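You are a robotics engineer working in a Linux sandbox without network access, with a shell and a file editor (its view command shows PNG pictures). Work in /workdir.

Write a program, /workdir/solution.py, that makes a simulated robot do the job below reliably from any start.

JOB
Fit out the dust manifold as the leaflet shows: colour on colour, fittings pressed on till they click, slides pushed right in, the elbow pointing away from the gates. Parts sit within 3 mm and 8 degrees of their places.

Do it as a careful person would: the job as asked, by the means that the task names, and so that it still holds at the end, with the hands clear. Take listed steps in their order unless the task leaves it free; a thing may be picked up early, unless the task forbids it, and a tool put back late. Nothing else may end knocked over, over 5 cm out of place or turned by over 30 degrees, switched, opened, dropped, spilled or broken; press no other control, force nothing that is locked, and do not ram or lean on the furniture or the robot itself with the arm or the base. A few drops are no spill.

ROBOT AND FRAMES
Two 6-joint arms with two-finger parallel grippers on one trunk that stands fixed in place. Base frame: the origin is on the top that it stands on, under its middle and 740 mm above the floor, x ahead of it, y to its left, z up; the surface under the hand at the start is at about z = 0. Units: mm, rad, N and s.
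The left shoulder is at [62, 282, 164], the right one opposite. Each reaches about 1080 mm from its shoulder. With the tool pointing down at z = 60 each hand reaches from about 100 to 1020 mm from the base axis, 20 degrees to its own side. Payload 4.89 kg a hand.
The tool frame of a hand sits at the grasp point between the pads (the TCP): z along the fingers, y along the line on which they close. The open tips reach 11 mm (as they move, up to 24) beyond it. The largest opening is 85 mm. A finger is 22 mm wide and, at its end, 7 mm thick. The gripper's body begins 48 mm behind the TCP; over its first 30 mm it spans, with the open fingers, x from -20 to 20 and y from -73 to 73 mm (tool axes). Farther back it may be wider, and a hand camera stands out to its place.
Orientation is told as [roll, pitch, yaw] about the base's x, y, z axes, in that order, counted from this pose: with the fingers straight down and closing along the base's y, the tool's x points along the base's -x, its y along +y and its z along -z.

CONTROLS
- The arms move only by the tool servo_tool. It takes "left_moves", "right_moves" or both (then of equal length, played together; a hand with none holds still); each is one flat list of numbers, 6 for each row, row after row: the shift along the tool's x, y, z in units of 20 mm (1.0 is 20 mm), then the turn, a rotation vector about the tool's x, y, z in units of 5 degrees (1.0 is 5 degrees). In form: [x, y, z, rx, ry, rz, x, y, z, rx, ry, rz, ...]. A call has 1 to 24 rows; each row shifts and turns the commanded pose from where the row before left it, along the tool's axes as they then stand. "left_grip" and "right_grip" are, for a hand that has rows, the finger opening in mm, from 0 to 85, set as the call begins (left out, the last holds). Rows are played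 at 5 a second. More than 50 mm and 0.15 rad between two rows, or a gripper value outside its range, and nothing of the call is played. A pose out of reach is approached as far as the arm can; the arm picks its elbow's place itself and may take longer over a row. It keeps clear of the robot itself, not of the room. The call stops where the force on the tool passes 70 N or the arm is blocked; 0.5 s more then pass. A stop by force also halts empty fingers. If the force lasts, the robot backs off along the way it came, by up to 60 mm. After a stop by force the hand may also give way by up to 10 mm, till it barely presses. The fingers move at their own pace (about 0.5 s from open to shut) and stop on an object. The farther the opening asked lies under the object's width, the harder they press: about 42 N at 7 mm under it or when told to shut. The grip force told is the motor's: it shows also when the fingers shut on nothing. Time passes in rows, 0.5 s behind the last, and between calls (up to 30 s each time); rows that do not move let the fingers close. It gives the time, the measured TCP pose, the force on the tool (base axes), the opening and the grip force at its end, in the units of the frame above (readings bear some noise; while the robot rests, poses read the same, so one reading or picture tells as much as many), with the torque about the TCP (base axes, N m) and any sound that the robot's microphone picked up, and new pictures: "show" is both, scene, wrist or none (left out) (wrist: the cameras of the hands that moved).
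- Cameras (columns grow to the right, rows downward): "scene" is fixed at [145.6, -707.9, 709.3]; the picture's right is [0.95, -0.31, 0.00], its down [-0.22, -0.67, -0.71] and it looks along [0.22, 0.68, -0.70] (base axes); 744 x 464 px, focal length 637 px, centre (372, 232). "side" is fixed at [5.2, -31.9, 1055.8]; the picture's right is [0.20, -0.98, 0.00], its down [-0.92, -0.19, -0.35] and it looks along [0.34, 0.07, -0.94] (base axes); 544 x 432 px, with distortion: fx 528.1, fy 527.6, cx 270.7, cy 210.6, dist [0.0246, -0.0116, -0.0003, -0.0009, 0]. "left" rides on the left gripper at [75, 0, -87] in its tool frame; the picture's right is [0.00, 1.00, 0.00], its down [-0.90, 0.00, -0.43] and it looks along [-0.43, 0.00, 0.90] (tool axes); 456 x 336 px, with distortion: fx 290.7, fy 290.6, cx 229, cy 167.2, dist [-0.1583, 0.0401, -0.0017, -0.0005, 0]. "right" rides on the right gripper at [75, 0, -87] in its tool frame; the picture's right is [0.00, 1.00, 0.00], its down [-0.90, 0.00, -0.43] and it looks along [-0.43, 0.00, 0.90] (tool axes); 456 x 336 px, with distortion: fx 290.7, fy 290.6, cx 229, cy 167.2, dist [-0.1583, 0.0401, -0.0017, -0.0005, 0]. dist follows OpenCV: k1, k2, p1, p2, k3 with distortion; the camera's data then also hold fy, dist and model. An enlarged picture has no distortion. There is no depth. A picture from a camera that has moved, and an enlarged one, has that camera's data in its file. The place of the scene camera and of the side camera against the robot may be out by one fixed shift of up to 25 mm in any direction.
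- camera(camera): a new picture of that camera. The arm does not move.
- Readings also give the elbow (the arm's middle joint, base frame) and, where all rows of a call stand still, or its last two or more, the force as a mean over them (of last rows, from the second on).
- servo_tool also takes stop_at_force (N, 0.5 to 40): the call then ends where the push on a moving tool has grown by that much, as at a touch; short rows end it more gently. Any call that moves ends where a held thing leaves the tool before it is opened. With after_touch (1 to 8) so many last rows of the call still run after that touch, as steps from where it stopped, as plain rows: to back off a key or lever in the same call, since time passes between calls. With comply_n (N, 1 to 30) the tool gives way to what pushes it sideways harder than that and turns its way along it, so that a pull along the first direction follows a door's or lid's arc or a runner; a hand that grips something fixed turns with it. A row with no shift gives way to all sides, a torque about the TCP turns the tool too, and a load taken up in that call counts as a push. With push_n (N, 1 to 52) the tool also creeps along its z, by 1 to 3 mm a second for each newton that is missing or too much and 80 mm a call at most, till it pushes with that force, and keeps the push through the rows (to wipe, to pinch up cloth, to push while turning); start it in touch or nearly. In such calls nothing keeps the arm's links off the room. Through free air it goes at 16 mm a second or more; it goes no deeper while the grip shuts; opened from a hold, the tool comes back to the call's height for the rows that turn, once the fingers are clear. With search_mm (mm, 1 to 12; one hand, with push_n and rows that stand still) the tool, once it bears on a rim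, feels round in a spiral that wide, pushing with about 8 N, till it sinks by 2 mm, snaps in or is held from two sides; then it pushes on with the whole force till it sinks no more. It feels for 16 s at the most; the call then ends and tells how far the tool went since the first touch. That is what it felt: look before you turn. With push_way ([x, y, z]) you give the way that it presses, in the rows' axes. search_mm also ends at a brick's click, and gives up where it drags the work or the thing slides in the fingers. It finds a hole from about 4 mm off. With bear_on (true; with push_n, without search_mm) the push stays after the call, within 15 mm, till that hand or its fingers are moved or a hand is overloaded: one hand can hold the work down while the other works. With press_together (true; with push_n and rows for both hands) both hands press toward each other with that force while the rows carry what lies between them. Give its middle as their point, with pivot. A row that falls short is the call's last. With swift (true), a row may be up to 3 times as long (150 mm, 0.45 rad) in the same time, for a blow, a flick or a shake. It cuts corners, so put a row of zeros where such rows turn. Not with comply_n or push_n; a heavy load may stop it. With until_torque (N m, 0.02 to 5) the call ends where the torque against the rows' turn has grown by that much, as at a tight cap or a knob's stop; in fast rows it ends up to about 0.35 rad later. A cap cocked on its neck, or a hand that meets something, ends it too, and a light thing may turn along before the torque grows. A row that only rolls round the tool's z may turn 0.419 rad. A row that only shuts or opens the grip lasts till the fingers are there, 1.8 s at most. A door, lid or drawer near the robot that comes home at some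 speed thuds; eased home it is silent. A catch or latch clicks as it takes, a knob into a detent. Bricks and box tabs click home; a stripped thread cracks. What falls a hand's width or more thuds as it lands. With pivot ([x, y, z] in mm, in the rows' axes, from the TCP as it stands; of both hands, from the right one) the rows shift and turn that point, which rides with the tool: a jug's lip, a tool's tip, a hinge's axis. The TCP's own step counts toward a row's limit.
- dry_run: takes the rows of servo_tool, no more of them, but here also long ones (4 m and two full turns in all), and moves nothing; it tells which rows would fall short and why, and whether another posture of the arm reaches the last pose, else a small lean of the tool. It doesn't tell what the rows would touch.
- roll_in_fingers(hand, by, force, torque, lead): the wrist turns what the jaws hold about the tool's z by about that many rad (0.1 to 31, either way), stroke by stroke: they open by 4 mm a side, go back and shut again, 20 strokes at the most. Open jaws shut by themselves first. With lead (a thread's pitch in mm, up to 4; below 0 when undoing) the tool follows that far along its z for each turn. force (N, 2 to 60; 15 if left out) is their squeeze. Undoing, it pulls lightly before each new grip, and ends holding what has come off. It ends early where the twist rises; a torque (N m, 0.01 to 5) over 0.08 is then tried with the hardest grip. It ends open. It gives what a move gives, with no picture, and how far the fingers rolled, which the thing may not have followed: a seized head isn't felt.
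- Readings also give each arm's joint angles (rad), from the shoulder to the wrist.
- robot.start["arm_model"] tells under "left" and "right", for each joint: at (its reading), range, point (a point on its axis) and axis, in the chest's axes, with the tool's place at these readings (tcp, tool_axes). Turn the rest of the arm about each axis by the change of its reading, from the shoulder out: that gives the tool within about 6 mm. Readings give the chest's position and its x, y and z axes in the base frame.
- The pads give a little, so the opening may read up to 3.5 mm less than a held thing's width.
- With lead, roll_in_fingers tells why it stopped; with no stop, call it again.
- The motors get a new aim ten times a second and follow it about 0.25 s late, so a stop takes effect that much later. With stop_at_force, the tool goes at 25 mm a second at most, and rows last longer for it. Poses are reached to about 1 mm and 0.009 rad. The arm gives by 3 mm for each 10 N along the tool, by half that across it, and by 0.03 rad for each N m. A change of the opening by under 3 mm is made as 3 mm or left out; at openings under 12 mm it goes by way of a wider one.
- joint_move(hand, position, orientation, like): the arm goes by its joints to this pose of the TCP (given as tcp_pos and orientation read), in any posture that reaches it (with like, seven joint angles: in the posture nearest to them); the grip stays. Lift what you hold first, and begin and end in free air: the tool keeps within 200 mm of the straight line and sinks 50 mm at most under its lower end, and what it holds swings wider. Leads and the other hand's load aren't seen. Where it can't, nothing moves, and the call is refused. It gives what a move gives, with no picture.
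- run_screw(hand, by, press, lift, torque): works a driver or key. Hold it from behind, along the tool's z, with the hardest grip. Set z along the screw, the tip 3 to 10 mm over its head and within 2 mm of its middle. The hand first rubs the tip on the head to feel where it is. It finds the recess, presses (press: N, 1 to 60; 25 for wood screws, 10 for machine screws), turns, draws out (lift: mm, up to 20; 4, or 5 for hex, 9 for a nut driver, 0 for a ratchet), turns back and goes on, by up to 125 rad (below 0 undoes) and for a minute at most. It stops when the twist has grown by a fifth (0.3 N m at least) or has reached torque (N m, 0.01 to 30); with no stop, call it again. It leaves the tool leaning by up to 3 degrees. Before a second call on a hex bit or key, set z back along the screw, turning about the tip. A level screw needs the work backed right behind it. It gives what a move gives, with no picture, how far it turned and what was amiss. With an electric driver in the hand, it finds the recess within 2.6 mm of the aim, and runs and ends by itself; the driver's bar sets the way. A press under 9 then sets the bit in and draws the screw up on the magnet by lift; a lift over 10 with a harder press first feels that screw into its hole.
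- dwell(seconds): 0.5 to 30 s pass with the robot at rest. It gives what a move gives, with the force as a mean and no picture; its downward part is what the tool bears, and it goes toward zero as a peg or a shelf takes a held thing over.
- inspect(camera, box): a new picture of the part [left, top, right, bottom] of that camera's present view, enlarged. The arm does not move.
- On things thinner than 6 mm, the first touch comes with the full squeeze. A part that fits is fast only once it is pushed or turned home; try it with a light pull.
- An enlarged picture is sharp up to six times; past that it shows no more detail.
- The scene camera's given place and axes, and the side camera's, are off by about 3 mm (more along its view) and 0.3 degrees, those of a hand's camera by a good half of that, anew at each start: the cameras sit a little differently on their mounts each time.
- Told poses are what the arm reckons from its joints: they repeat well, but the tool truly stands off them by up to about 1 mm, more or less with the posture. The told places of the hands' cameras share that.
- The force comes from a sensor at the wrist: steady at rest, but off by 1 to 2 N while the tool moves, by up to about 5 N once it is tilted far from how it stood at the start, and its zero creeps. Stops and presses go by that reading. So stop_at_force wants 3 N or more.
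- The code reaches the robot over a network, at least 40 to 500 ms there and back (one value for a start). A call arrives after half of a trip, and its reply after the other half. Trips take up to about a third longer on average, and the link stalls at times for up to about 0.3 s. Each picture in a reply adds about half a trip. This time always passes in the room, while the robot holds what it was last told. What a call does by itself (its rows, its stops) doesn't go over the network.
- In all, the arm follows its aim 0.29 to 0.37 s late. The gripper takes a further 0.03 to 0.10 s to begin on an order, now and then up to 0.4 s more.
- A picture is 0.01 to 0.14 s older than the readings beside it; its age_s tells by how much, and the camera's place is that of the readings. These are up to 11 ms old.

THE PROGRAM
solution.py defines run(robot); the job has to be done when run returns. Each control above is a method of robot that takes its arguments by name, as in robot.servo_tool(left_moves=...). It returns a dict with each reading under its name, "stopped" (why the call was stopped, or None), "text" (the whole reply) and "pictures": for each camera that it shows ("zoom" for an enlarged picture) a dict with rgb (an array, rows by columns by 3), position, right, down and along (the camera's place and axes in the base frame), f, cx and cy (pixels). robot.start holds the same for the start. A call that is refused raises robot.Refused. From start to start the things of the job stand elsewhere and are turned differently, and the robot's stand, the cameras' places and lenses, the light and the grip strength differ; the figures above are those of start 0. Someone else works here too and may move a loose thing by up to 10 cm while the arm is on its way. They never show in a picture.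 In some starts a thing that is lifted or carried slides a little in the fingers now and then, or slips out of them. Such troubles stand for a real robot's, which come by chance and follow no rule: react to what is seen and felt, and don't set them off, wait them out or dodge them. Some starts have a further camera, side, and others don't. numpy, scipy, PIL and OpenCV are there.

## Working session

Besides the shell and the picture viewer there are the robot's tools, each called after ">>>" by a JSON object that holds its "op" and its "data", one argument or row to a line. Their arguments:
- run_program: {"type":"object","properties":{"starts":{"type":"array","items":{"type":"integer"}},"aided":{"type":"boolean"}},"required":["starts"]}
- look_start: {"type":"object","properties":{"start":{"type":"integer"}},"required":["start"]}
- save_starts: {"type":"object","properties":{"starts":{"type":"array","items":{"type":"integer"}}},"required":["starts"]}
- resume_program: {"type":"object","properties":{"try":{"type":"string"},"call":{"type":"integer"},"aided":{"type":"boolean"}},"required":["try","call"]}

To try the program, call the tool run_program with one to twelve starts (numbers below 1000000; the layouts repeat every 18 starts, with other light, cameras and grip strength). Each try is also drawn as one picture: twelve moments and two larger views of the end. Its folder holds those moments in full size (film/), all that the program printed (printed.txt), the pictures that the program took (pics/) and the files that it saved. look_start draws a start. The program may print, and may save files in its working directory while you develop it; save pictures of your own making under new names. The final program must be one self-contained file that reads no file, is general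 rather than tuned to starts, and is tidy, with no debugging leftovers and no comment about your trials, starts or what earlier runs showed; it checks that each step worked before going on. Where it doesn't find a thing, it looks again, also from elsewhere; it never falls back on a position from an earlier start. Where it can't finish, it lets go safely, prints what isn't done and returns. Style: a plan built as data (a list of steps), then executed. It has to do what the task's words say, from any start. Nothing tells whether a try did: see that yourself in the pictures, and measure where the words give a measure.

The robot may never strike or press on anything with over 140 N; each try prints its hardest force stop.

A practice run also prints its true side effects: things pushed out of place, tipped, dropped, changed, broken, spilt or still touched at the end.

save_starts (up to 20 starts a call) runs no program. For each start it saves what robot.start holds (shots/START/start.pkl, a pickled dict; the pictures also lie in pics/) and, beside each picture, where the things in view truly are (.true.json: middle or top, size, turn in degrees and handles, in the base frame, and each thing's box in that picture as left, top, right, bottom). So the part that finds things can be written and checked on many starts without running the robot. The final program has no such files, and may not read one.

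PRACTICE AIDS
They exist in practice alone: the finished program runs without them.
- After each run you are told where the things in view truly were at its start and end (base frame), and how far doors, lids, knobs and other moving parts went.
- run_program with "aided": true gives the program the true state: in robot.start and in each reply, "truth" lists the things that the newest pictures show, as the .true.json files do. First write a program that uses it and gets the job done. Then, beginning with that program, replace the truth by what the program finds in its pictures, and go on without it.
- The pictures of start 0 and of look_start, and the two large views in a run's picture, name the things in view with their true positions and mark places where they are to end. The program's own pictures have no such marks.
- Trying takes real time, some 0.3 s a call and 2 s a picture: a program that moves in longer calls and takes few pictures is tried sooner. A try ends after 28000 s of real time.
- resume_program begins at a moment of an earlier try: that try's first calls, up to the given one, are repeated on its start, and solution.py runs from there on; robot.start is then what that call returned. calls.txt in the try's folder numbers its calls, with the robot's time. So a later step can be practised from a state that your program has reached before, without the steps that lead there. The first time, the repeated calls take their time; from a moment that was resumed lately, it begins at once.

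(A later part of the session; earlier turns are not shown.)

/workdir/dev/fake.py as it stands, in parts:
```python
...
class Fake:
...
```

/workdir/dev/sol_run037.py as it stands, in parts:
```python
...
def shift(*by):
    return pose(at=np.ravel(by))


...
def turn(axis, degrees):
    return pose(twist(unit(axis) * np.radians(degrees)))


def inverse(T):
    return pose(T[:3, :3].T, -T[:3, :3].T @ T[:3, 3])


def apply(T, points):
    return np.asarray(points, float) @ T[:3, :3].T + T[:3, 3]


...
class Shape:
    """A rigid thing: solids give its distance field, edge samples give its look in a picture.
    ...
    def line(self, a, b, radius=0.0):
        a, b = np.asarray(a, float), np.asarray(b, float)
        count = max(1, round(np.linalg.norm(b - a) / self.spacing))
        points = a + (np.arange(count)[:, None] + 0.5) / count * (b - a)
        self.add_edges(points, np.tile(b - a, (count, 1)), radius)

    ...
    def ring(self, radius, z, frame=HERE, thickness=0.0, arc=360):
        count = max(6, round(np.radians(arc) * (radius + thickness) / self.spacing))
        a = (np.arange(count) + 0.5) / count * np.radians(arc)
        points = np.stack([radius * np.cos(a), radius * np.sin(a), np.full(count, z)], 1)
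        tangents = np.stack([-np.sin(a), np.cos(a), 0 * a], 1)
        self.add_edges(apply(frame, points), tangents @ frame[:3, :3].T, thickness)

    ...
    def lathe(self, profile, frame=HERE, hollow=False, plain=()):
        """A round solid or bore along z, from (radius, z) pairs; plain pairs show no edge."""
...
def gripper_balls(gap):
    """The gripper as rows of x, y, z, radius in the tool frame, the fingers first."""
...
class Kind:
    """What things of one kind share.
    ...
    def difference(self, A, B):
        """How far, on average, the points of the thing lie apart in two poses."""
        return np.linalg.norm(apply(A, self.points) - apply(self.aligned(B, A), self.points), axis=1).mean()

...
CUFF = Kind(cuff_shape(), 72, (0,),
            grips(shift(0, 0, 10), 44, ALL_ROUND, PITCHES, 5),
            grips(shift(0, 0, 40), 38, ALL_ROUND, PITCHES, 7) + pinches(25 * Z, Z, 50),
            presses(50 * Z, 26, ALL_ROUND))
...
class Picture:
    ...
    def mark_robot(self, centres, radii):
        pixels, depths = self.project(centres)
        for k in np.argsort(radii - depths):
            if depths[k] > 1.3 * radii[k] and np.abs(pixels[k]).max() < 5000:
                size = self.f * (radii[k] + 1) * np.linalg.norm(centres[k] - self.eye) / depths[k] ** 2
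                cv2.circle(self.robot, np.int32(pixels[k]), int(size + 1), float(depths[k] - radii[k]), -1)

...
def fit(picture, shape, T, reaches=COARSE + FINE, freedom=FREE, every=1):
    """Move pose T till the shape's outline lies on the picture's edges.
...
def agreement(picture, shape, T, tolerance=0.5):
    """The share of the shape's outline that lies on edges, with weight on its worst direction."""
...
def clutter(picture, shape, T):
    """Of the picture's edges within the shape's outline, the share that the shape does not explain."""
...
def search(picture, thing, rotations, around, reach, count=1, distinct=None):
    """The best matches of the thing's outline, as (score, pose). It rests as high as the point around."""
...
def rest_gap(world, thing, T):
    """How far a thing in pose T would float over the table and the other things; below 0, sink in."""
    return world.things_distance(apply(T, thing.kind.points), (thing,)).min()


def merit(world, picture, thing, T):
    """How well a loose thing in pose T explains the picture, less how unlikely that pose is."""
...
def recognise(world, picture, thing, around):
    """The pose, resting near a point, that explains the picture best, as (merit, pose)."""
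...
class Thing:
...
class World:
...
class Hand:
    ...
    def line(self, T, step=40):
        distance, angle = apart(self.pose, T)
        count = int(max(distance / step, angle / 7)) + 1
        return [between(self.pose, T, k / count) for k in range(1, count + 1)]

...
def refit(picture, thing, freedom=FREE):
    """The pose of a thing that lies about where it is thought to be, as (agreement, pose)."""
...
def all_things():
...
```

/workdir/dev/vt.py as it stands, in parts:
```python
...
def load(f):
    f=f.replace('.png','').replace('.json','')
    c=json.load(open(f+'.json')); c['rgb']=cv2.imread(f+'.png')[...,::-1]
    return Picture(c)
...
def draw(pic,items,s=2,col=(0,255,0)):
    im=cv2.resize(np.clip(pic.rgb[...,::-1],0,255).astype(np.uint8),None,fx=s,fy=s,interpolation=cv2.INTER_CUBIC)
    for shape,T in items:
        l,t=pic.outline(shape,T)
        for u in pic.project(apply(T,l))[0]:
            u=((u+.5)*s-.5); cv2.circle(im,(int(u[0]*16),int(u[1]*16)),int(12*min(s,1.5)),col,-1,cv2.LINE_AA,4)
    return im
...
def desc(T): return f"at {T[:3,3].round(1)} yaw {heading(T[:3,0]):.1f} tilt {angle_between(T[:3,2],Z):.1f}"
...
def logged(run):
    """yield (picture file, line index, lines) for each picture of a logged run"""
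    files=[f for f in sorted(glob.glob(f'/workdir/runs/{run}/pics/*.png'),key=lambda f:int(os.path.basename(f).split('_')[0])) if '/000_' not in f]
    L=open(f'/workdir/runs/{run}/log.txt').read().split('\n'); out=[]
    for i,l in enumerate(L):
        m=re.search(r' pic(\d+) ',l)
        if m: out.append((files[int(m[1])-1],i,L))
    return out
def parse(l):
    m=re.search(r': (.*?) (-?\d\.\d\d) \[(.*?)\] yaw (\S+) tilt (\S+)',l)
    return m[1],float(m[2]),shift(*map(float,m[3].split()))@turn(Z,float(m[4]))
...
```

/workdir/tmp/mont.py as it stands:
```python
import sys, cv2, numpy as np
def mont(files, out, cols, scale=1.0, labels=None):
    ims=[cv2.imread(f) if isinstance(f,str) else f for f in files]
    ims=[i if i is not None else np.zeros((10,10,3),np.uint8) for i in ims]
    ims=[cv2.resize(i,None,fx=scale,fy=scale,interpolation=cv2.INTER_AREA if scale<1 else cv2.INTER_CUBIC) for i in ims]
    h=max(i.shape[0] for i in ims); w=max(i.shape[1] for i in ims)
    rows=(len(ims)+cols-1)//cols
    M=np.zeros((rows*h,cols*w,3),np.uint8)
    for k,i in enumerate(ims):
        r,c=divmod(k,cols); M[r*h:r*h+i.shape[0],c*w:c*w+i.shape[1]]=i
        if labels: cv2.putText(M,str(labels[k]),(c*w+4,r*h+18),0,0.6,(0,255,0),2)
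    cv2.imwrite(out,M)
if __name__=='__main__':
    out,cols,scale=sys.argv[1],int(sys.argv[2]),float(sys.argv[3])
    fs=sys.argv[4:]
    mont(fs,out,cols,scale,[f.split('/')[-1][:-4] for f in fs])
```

View /workdir/tmp/m.png

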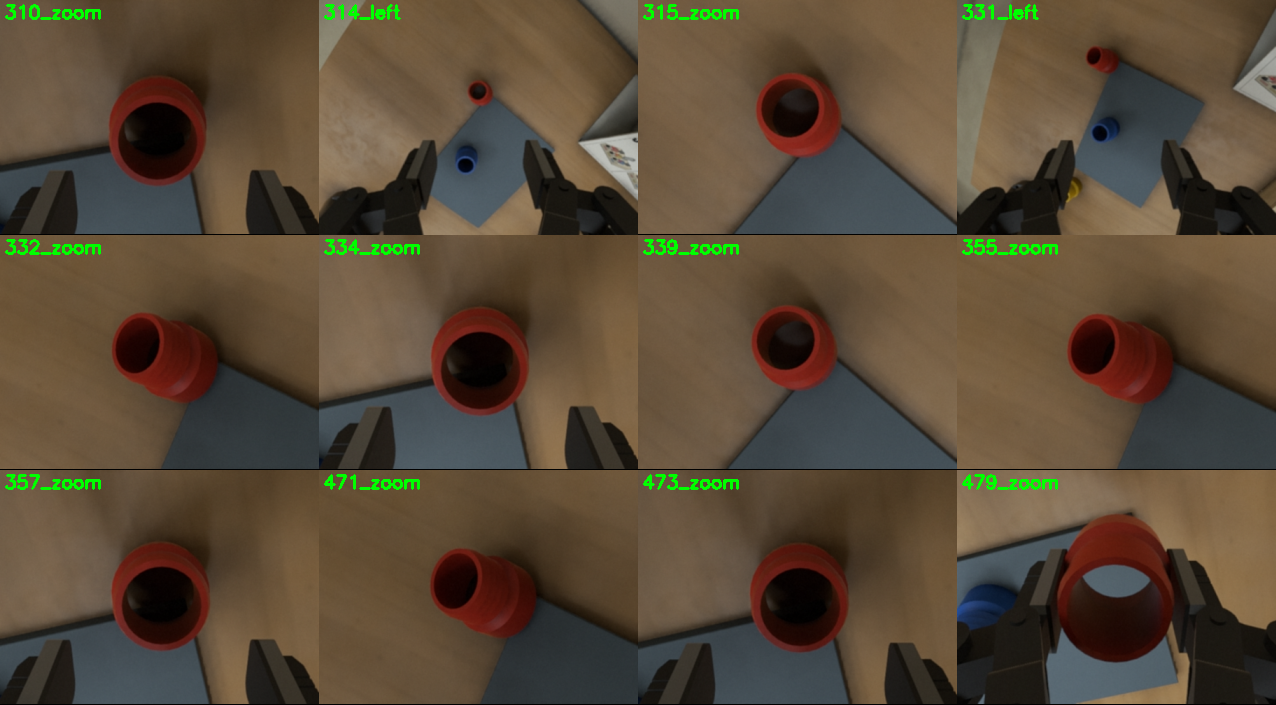

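```bash
cd /workdir; export OMP_NUM_THREADS=1 OPENBLAS_NUM_THREADS=1; cat > dev/e11.py <<'EOF'
import sys; sys.path.insert(0,'dev')
from vt import *
from fake import Fake
np.set_printoptions(suppress=True)
w=World(Fake(4),all_things()); w.things['leaflet'].pose=shift(544,-59,0)@turn(Z,-90)
d='runs/037_start112/pics/'; t=w.things['red cuff']; ims=[]
for n in (332,355,310,334,357,473,315,339):
    p=load(d+f'{n}_zoom'); t.tumbled=True
    s,T=recognise(w,p,t,np.array([490,378,6.]))
    if n==332: t.pose=T
    s2,T2=refit(p,t)
    print(n,'anew %.2f'%s,desc(T),'agr %.2f clut %.2f'%(agreement(p,CUFF.shape,T),clutter(p,CUFF.shape,T)),'| near %.2f'%merit(w,p,t,T2),desc(T2),'agr %.2f clut %.2f gap %.1f diff %.1f'%(s2,clutter(p,CUFF.shape,T2),rest_gap(w,t,T2),CUFF.difference(T2,t.pose)))
    if n in (332,310,315): ims.append(draw(p,[(CUFF.shape,T2)],1.2))
mont(ims,'tmp/a.png',3)
EOF
python3 dev/e11.py; grep -h -B3 "is not where it was" runs/0{19,23,27}*/log.txt | grep -A1 "refit" | cut -c1-130 | grep -v '^--'
```

```text
332 anew 0.49 at [488.5 373.5   1.6] yaw 1.6 tilt 14.0 agr 0.54 clut 0.00 | near 0.49 at [488.4 373.6   1.4] yaw 2.6 tilt 14.0 agr 0.55 clut 0.00 gap -3.8 diff 0.4
355 anew 0.49 at [488.3 373.3   1.1] yaw 0.6 tilt 14.0 agr 0.55 clut 0.04 | near 0.49 at [488.2 373.3   1.1] yaw 0.2 tilt 14.0 agr 0.55 clut 0.04 gap -4.1 diff 0.8
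310 anew 0.52 at [489.2 369.9   4.1] yaw 0.4 tilt 14.5 agr 0.56 clut 0.06 | near 0.34 at [487.1 376.6   4.8] yaw 3.5 tilt 8.9 agr 0.38 clut 0.16 gap 1.6 diff 4.3
334 anew 0.35 at [491.7 380.9   7.5] yaw -0.3 tilt 3.8 agr 0.36 clut 0.15 | near 0.32 at [487.6 363.4  10.7] yaw -0.3 tilt 31.4 agr 0.42 clut 0.19 gap -0.5 diff 9.1
357 anew 0.35 at [488.5 378.3   5.5] yaw -5.5 tilt 6.6 agr 0.37 clut 0.13 | near 0.34 at [488.5 378.4   5.8] yaw 1.2 tilt 6.6 agr 0.36 clut 0.13 gap 3.3 diff 5.5
473 anew 0.34 at [491.4 381.1   7.4] yaw -0.2 tilt 3.8 agr 0.36 clut 0.15 | near 0.34 at [487. 377.   5.] yaw 3.6 tilt 8.6 agr 0.38 clut 0.17 gap 1.8 diff 4.5
315 anew 0.13 at [485.1 376.9   3.1] yaw -1.9 tilt 12.5 agr 0.23 clut 0.21 | near 0.46 at [488.2 371.3   2.9] yaw 0.4 tilt 14.0 agr 0.51 clut 0.09 gap -2.3 diff 2.7
339 anew 0.14 at [485.1 377.3   3.5] yaw -3.4 tilt 12.7 agr 0.22 clut 0.19 | near 0.46 at [488.3 371.4   3.1] yaw 1.6 tilt 14.0 agr 0.51 clut 0.08 gap -2.1 diff 2.7
 > refit: cap 1 0.12 [ 297.5 -311.4    9.5] yaw 0.3 tilt 5.6 moved [ 8.9 -5.4  1.5] 6.0deg (0.2s)
right cap: the cap 1 is not where it was
 > refit: elbow 0.09 [202.9 190.3  45. ] yaw -85.8 tilt 79.8 moved [ 0.9  4.3 -7.2] 10.0deg (0.6s)
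elbow: the elbow is not where it was
 > refit: yellow gate 0.17 [465.6 237.5  24.1] yaw -86.7 tilt 13.6 moved [ 2.7 11.1 15.8] 13.9deg (0.6s)
yellow gate: the yellow gate is not where it was
 > refit: slide 1 0.14 [207.6 117.7   5.8] yaw 178.7 tilt 9.6 moved [-7.8 -2.6 -2. ] 3.5deg (0.3s)
blue gate's slide: the slide 1 is not where it was
 > refit: red cuff 0.04 [406.7 319.    3.7] yaw -3.3 tilt 19.6 moved [ 1.8  2.  -1.5] 3.2deg (0.4s)
red cuff: the red cuff is not where it was
 > refit: yellow cuff 0.46 [ 84.8 229.4   3.3] yaw 0.5 tilt 9.8 moved [-2.6 -4.8  4.8] 10.2deg (0.4s)
yellow cuff: the yellow cuff is not where it was
 > refit: elbow 0.06 [246.7 196.6  20.9] yaw 84.0 tilt 18.2 moved [-0.4 -1.3  0.5] 4.5deg (0.4s)
elbow: the elbow is not where it was
 > refit: cap 1 0.08 [ 272.8 -345.7   13.3] yaw -1.8 tilt 13.2 moved [-0.7 -4.4  4.7] 13.0deg (0.2s)
right cap: the cap 1 is not where it was
 > refit: elbow 0.14 [286.1 207.5   9.4] yaw 91.3 tilt 23.3 moved [-9.   2.1  0.3] 5.0deg (0.4s)
elbow: the elbow is not where it was
 > refit: elbow 0.17 [282.9 202.1  12.2] yaw 91.3 tilt 22.9 moved [-12.3   0.8   1. ] 4.0deg (0.3s)
elbow: the elbow is not where it was
 > refit: red gate 0.03 [336.6 322.9  11.8] yaw 13.4 tilt 2.9 moved [-0.7 -0.9  2.4] 3.8deg (0.4s)
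red gate: the red gate is not where it was
 > refit: cap 2 0.02 [ 260.  -337.8    9. ] yaw -1.4 tilt 2.8 moved [-1.1  0.2  0.1] 1.1deg (0.2s)
left cap: the cap 2 is not where it was
 > refit: cap 1 0.02 [ 335.3 -386.4    9.1] yaw -7.5 tilt 0.8 moved [-0.8  0.8  0.2] 1.6deg (0.1s)
left cap: the cap 1 is not where it was
 > refit: yellow cuff 0.52 [192.7 283.2   8.8] yaw 9.6 tilt 12.5 moved [-3.9  1.2  1. ] 11.3deg (0.3s)
yellow cuff: the yellow cuff is not where it was
 > refit: red cuff 0.42 [490.2 370.5   3. ] yaw -10.8 tilt 18.7 moved [ 0.9 -3.6  2.9] 4.8deg (0.3s)
red cuff: the red cuff is not where it was
 > refit: blue gate 0.04 [150.8 176.6   7.5] yaw -95.7 tilt 12.6 moved [ 0.8 -1.  -0.2] 4.4deg (0.4s)
blue gate: the blue gate is not where it was
 > refit: red cuff 0.41 [414.1 282.    9.2] yaw 3.1 tilt 18.2 moved [ 2.9 -2.9  6. ] 4.8deg (0.3s)
red cuff: the red cuff is not where it was
 > refit: red gate 0.03 [325.  125.    9.4] yaw -89.8 tilt 3.0 moved [-0.8 -0.6  0.1] 3.0deg (0.3s)
red gate: the red gate is not where it was
 > refit: slide 1 0.22 [ 356.  -215.2   16.9] yaw -91.9 tilt 16.3 moved [ 2.2 -0.5 -0.2] 16.9deg (0.2s)
yellow gate's slide: the slide 1 is not where it was
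 > refit: cap 2 0.02 [ 277.2 -307.7   10.2] yaw -13.9 tilt 0.9 moved [ 1.3 -0.7  0.3] 0.6deg (0.2s)
left cap: the cap 2 is not where it was
```

View /workdir/tmp/a.png

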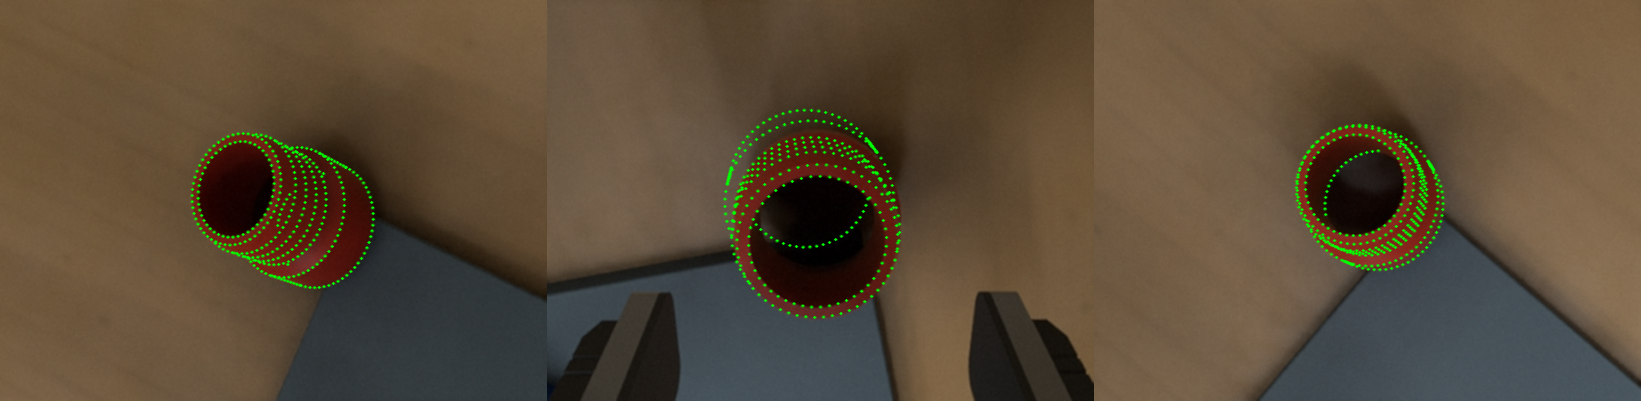

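```bash
cd /workdir; export OMP_NUM_THREADS=1 OPENBLAS_NUM_THREADS=1; cat > dev/c1.py <<'EOF'
import sys; sys.path.insert(0,'dev')
from h1 import *
from fake import Fake
np.set_printoptions(suppress=True)
def variant(rings,lines,rl=18.8):
    shape=Shape()
    barbs=[corner for z in (26,32,38,44) for corner in ((19,z),(17.5,z+6))]
    shape.lathe([(22,0),(22,19.4),(17,24)]+barbs, plain=range(2,10))
    shape.lathe([(18.4,0),(18.4,19),(15,23),(15,50)],hollow=True,plain=(1,2))
    if lines: shape.line(26*Z,45*Z,rl)
    if rings:
        shape.spacing=rings
        for z in (26,32,38,44): shape.ring(19,z)
    return Kind(shape,72,(0,))
def cases():
    out=[]
    for run in sorted(os.path.basename(r) for p in ('019','023','027') for r in glob.glob(f'runs/{p}_*')):
        for f,i,L in logged(run):
            for l in L[i+1:i+3]:
                if re.search(r'recognise: \w+ cuff',l) and 'yaw' in l and not L[i+1].startswith('   #'):
                    n,s,P=parse(l)
                    if s>0.3 and P[2,3]<15:
                        side='left' if "'left'" in L[i] else 'right'
                        out.append((f,n,P[:3,3],side)); break
    for n in (310,315,332,334,339,355,357,473): out.append((f'runs/037_start112/pics/{n}_zoom.png','red cuff',np.array([489,373,3.]),'left'))
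    return out
def picture(f):
    p=load(f); tool=p.camera@inverse(CAM); b=gripper_balls(57); p.mark_robot(apply(tool,b[:,:3]),b[:,3]); return p
w=World(Fake(4),all_things()); w.things['leaflet'].pose=shift(900,-59,0)@turn(Z,-90); CAM=w.left.camera
if __name__=='__main__':
    V={'V0':CUFF,'none':variant(0,1),'r6':variant(6,1),'r10':variant(10,1)}
    C=cases(); part=int(sys.argv[1]); res=[]; C0=CUFF
    for f,n,at,side in C[part::2]:
        p=picture(f); r={}
        for k,kind in V.items():
            CUFF=kind; t=Thing(n,kind,n.split()[0]); r[k]=recognise(w,p,t,np.r_[at[:2],6])
        t=Thing(n,C0,n.split()[0]); c=[fit(p,C0.shape,T,(1,.7,.7)) for s,T in r.values() if T is not None]
        best=max(c,key=lambda T:merit(w,p,t,T)+merit(w,p,Thing(n,V['none'],'red'),T))
        res.append((f,n,best,{k:(s,C0.difference(T,best) if T is not None else 99) for k,(s,T) in r.items()}))
    pickle.dump(res,open(f'tmp/c1_{part}.pkl','wb'))
EOF
cat > dev/c2.py <<'EOF'
import pickle,numpy as np
R=sum([pickle.load(open(f'tmp/c1_{k}.pkl','rb')) for k in (0,1)],[]); print(len(R))
for k in R[0][3]:
    a=np.array([r[3][k] for r in R]); ok=a[:,1]<2.5
    print(k,'right %d'%ok.sum(),'right&sure %d'%(ok&(a[:,0]>.47)).sum(),'wrong&sure %d'%(~ok&(a[:,0]>.47)).sum(),'merit q',np.quantile(a[ok,0],[0,.05,.25,.5,1]).round(2),'wrong merits',np.sort(a[~ok,0]).round(2)[-8:])
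EOF
time (python3 dev/c1.py 0 & python3 dev/c1.py 1; wait); python3 dev/c2.py
```

```text
Traceback (most recent call last):
  File "/workdir/dev/c1.py", line 38, in <module>
    best=max(c,key=lambda T:merit(w,p,t,T)+merit(w,p,Thing(n,V['none'],'red'),T))
ValueError: max() iterable argument is empty
Traceback (most recent call last):
  File "/workdir/dev/c1.py", line 38, in <module>
    best=max(c,key=lambda T:merit(w,p,t,T)+merit(w,p,Thing(n,V['none'],'red'),T))
ValueError: max() iterable argument is empty

real	2m8.439s
user	2m57.838s
sys	0m6.975s
Traceback (most recent call last):
  File "/workdir/dev/c2.py", line 2, in <module>
    R=sum([pickle.load(open(f'tmp/c1_{k}.pkl','rb')) for k in (0,1)],[]); print(len(R))
                       ~~~~^^^^^^^^^^^^^^^^^^^^^^^^
FileNotFoundError: [Errno 2] No such file or directory: 'tmp/c1_0.pkl'
```

```bash
cd /workdir && wc -l solution.py dev/sol_run037.py && cmp solution.py dev/sol_run037.py && echo same && cat dev/c1.py && cat dev/c2.py; wc -l src/*
```

```text
  2002 solution.py
  2002 dev/sol_run037.py
  4004 total
same
import sys; sys.path.insert(0,'dev')
from h1 import *
from fake import Fake
np.set_printoptions(suppress=True)
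def variant(rings,lines,rl=18.8):
    shape=Shape()
    barbs=[corner for z in (26,32,38,44) for corner in ((19,z),(17.5,z+6))]
    shape.lathe([(22,0),(22,19.4),(17,24)]+barbs, plain=range(2,10))
    shape.lathe([(18.4,0),(18.4,19),(15,23),(15,50)],hollow=True,plain=(1,2))
    if lines: shape.line(26*Z,45*Z,rl)
    if rings:
        shape.spacing=rings
        for z in (26,32,38,44): shape.ring(19,z)
    return Kind(shape,72,(0,))
def cases():
    out=[]
    for run in sorted(os.path.basename(r) for p in ('019','023','027') for r in glob.glob(f'runs/{p}_*')):
        for f,i,L in logged(run):
            for l in L[i+1:i+3]:
                if re.search(r'recognise: \w+ cuff',l) and 'yaw' in l and not L[i+1].startswith('   #'):
                    n,s,P=parse(l)
                    if s>0.3 and P[2,3]<15:
                        side='left' if "'left'" in L[i] else 'right'
                        out.append((f,n,P[:3,3],side)); break
    for n in (310,315,332,334,339,355,357,473): out.append((f'runs/037_start112/pics/{n}_zoom.png','red cuff',np.array([489,373,3.]),'left'))
    return out
def picture(f):
    p=load(f); tool=p.camera@inverse(CAM); b=gripper_balls(57); p.mark_robot(apply(tool,b[:,:3]),b[:,3]); return p
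w=World(Fake(4),all_things()); w.things['leaflet'].pose=shift(900,-59,0)@turn(Z,-90); CAM=w.left.camera
if __name__=='__main__':
    V={'V0':CUFF,'none':variant(0,1),'r6':variant(6,1),'r10':variant(10,1)}
    C=cases(); part=int(sys.argv[1]); res=[]; C0=CUFF
    for f,n,at,side in C[part::2]:
        p=picture(f); r={}
        for k,kind in V.items():
            CUFF=kind; t=Thing(n,kind,n.split()[0]); r[k]=recognise(w,p,t,np.r_[at[:2],6])
        t=Thing(n,C0,n.split()[0]); c=[fit(p,C0.shape,T,(1,.7,.7)) for s,T in r.values() if T is not None]
        best=max(c,key=lambda T:merit(w,p,t,T)+merit(w,p,Thing(n,V['none'],'red'),T))
        res.append((f,n,best,{k:(s,C0.difference(T,best) if T is not None else 99) for k,(s,T) in r.items()}))
    pickle.dump(res,open(f'tmp/c1_{part}.pkl','wb'))
import pickle,numpy as np
R=sum([pickle.load(open(f'tmp/c1_{k}.pkl','rb')) for k in (0,1)],[]); print(len(R))
for k in R[0][3]:
    a=np.array([r[3][k] for r in R]); ok=a[:,1]<2.5
    print(k,'right %d'%ok.sum(),'right&sure %d'%(ok&(a[:,0]>.47)).sum(),'wrong&sure %d'%(~ok&(a[:,0]>.47)).sum(),'merit q',np.quantile(a[ok,0],[0,.05,.25,.5,1]).round(2),'wrong merits',np.sort(a[~ok,0]).round(2)[-8:])
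   15 src/00_head.py
  216 src/10_geometry.py
  219 src/20_parts.py
  170 src/30_picture.py
  159 src/40_search.py
   91 src/50_arm.py
  194 src/60_world.py
  198 src/70_hand.py
  182 src/75_find.py
  209 src/80_fetch.py
  229 src/85_fit.py
  120 src/90_job.py
 2002 total
```

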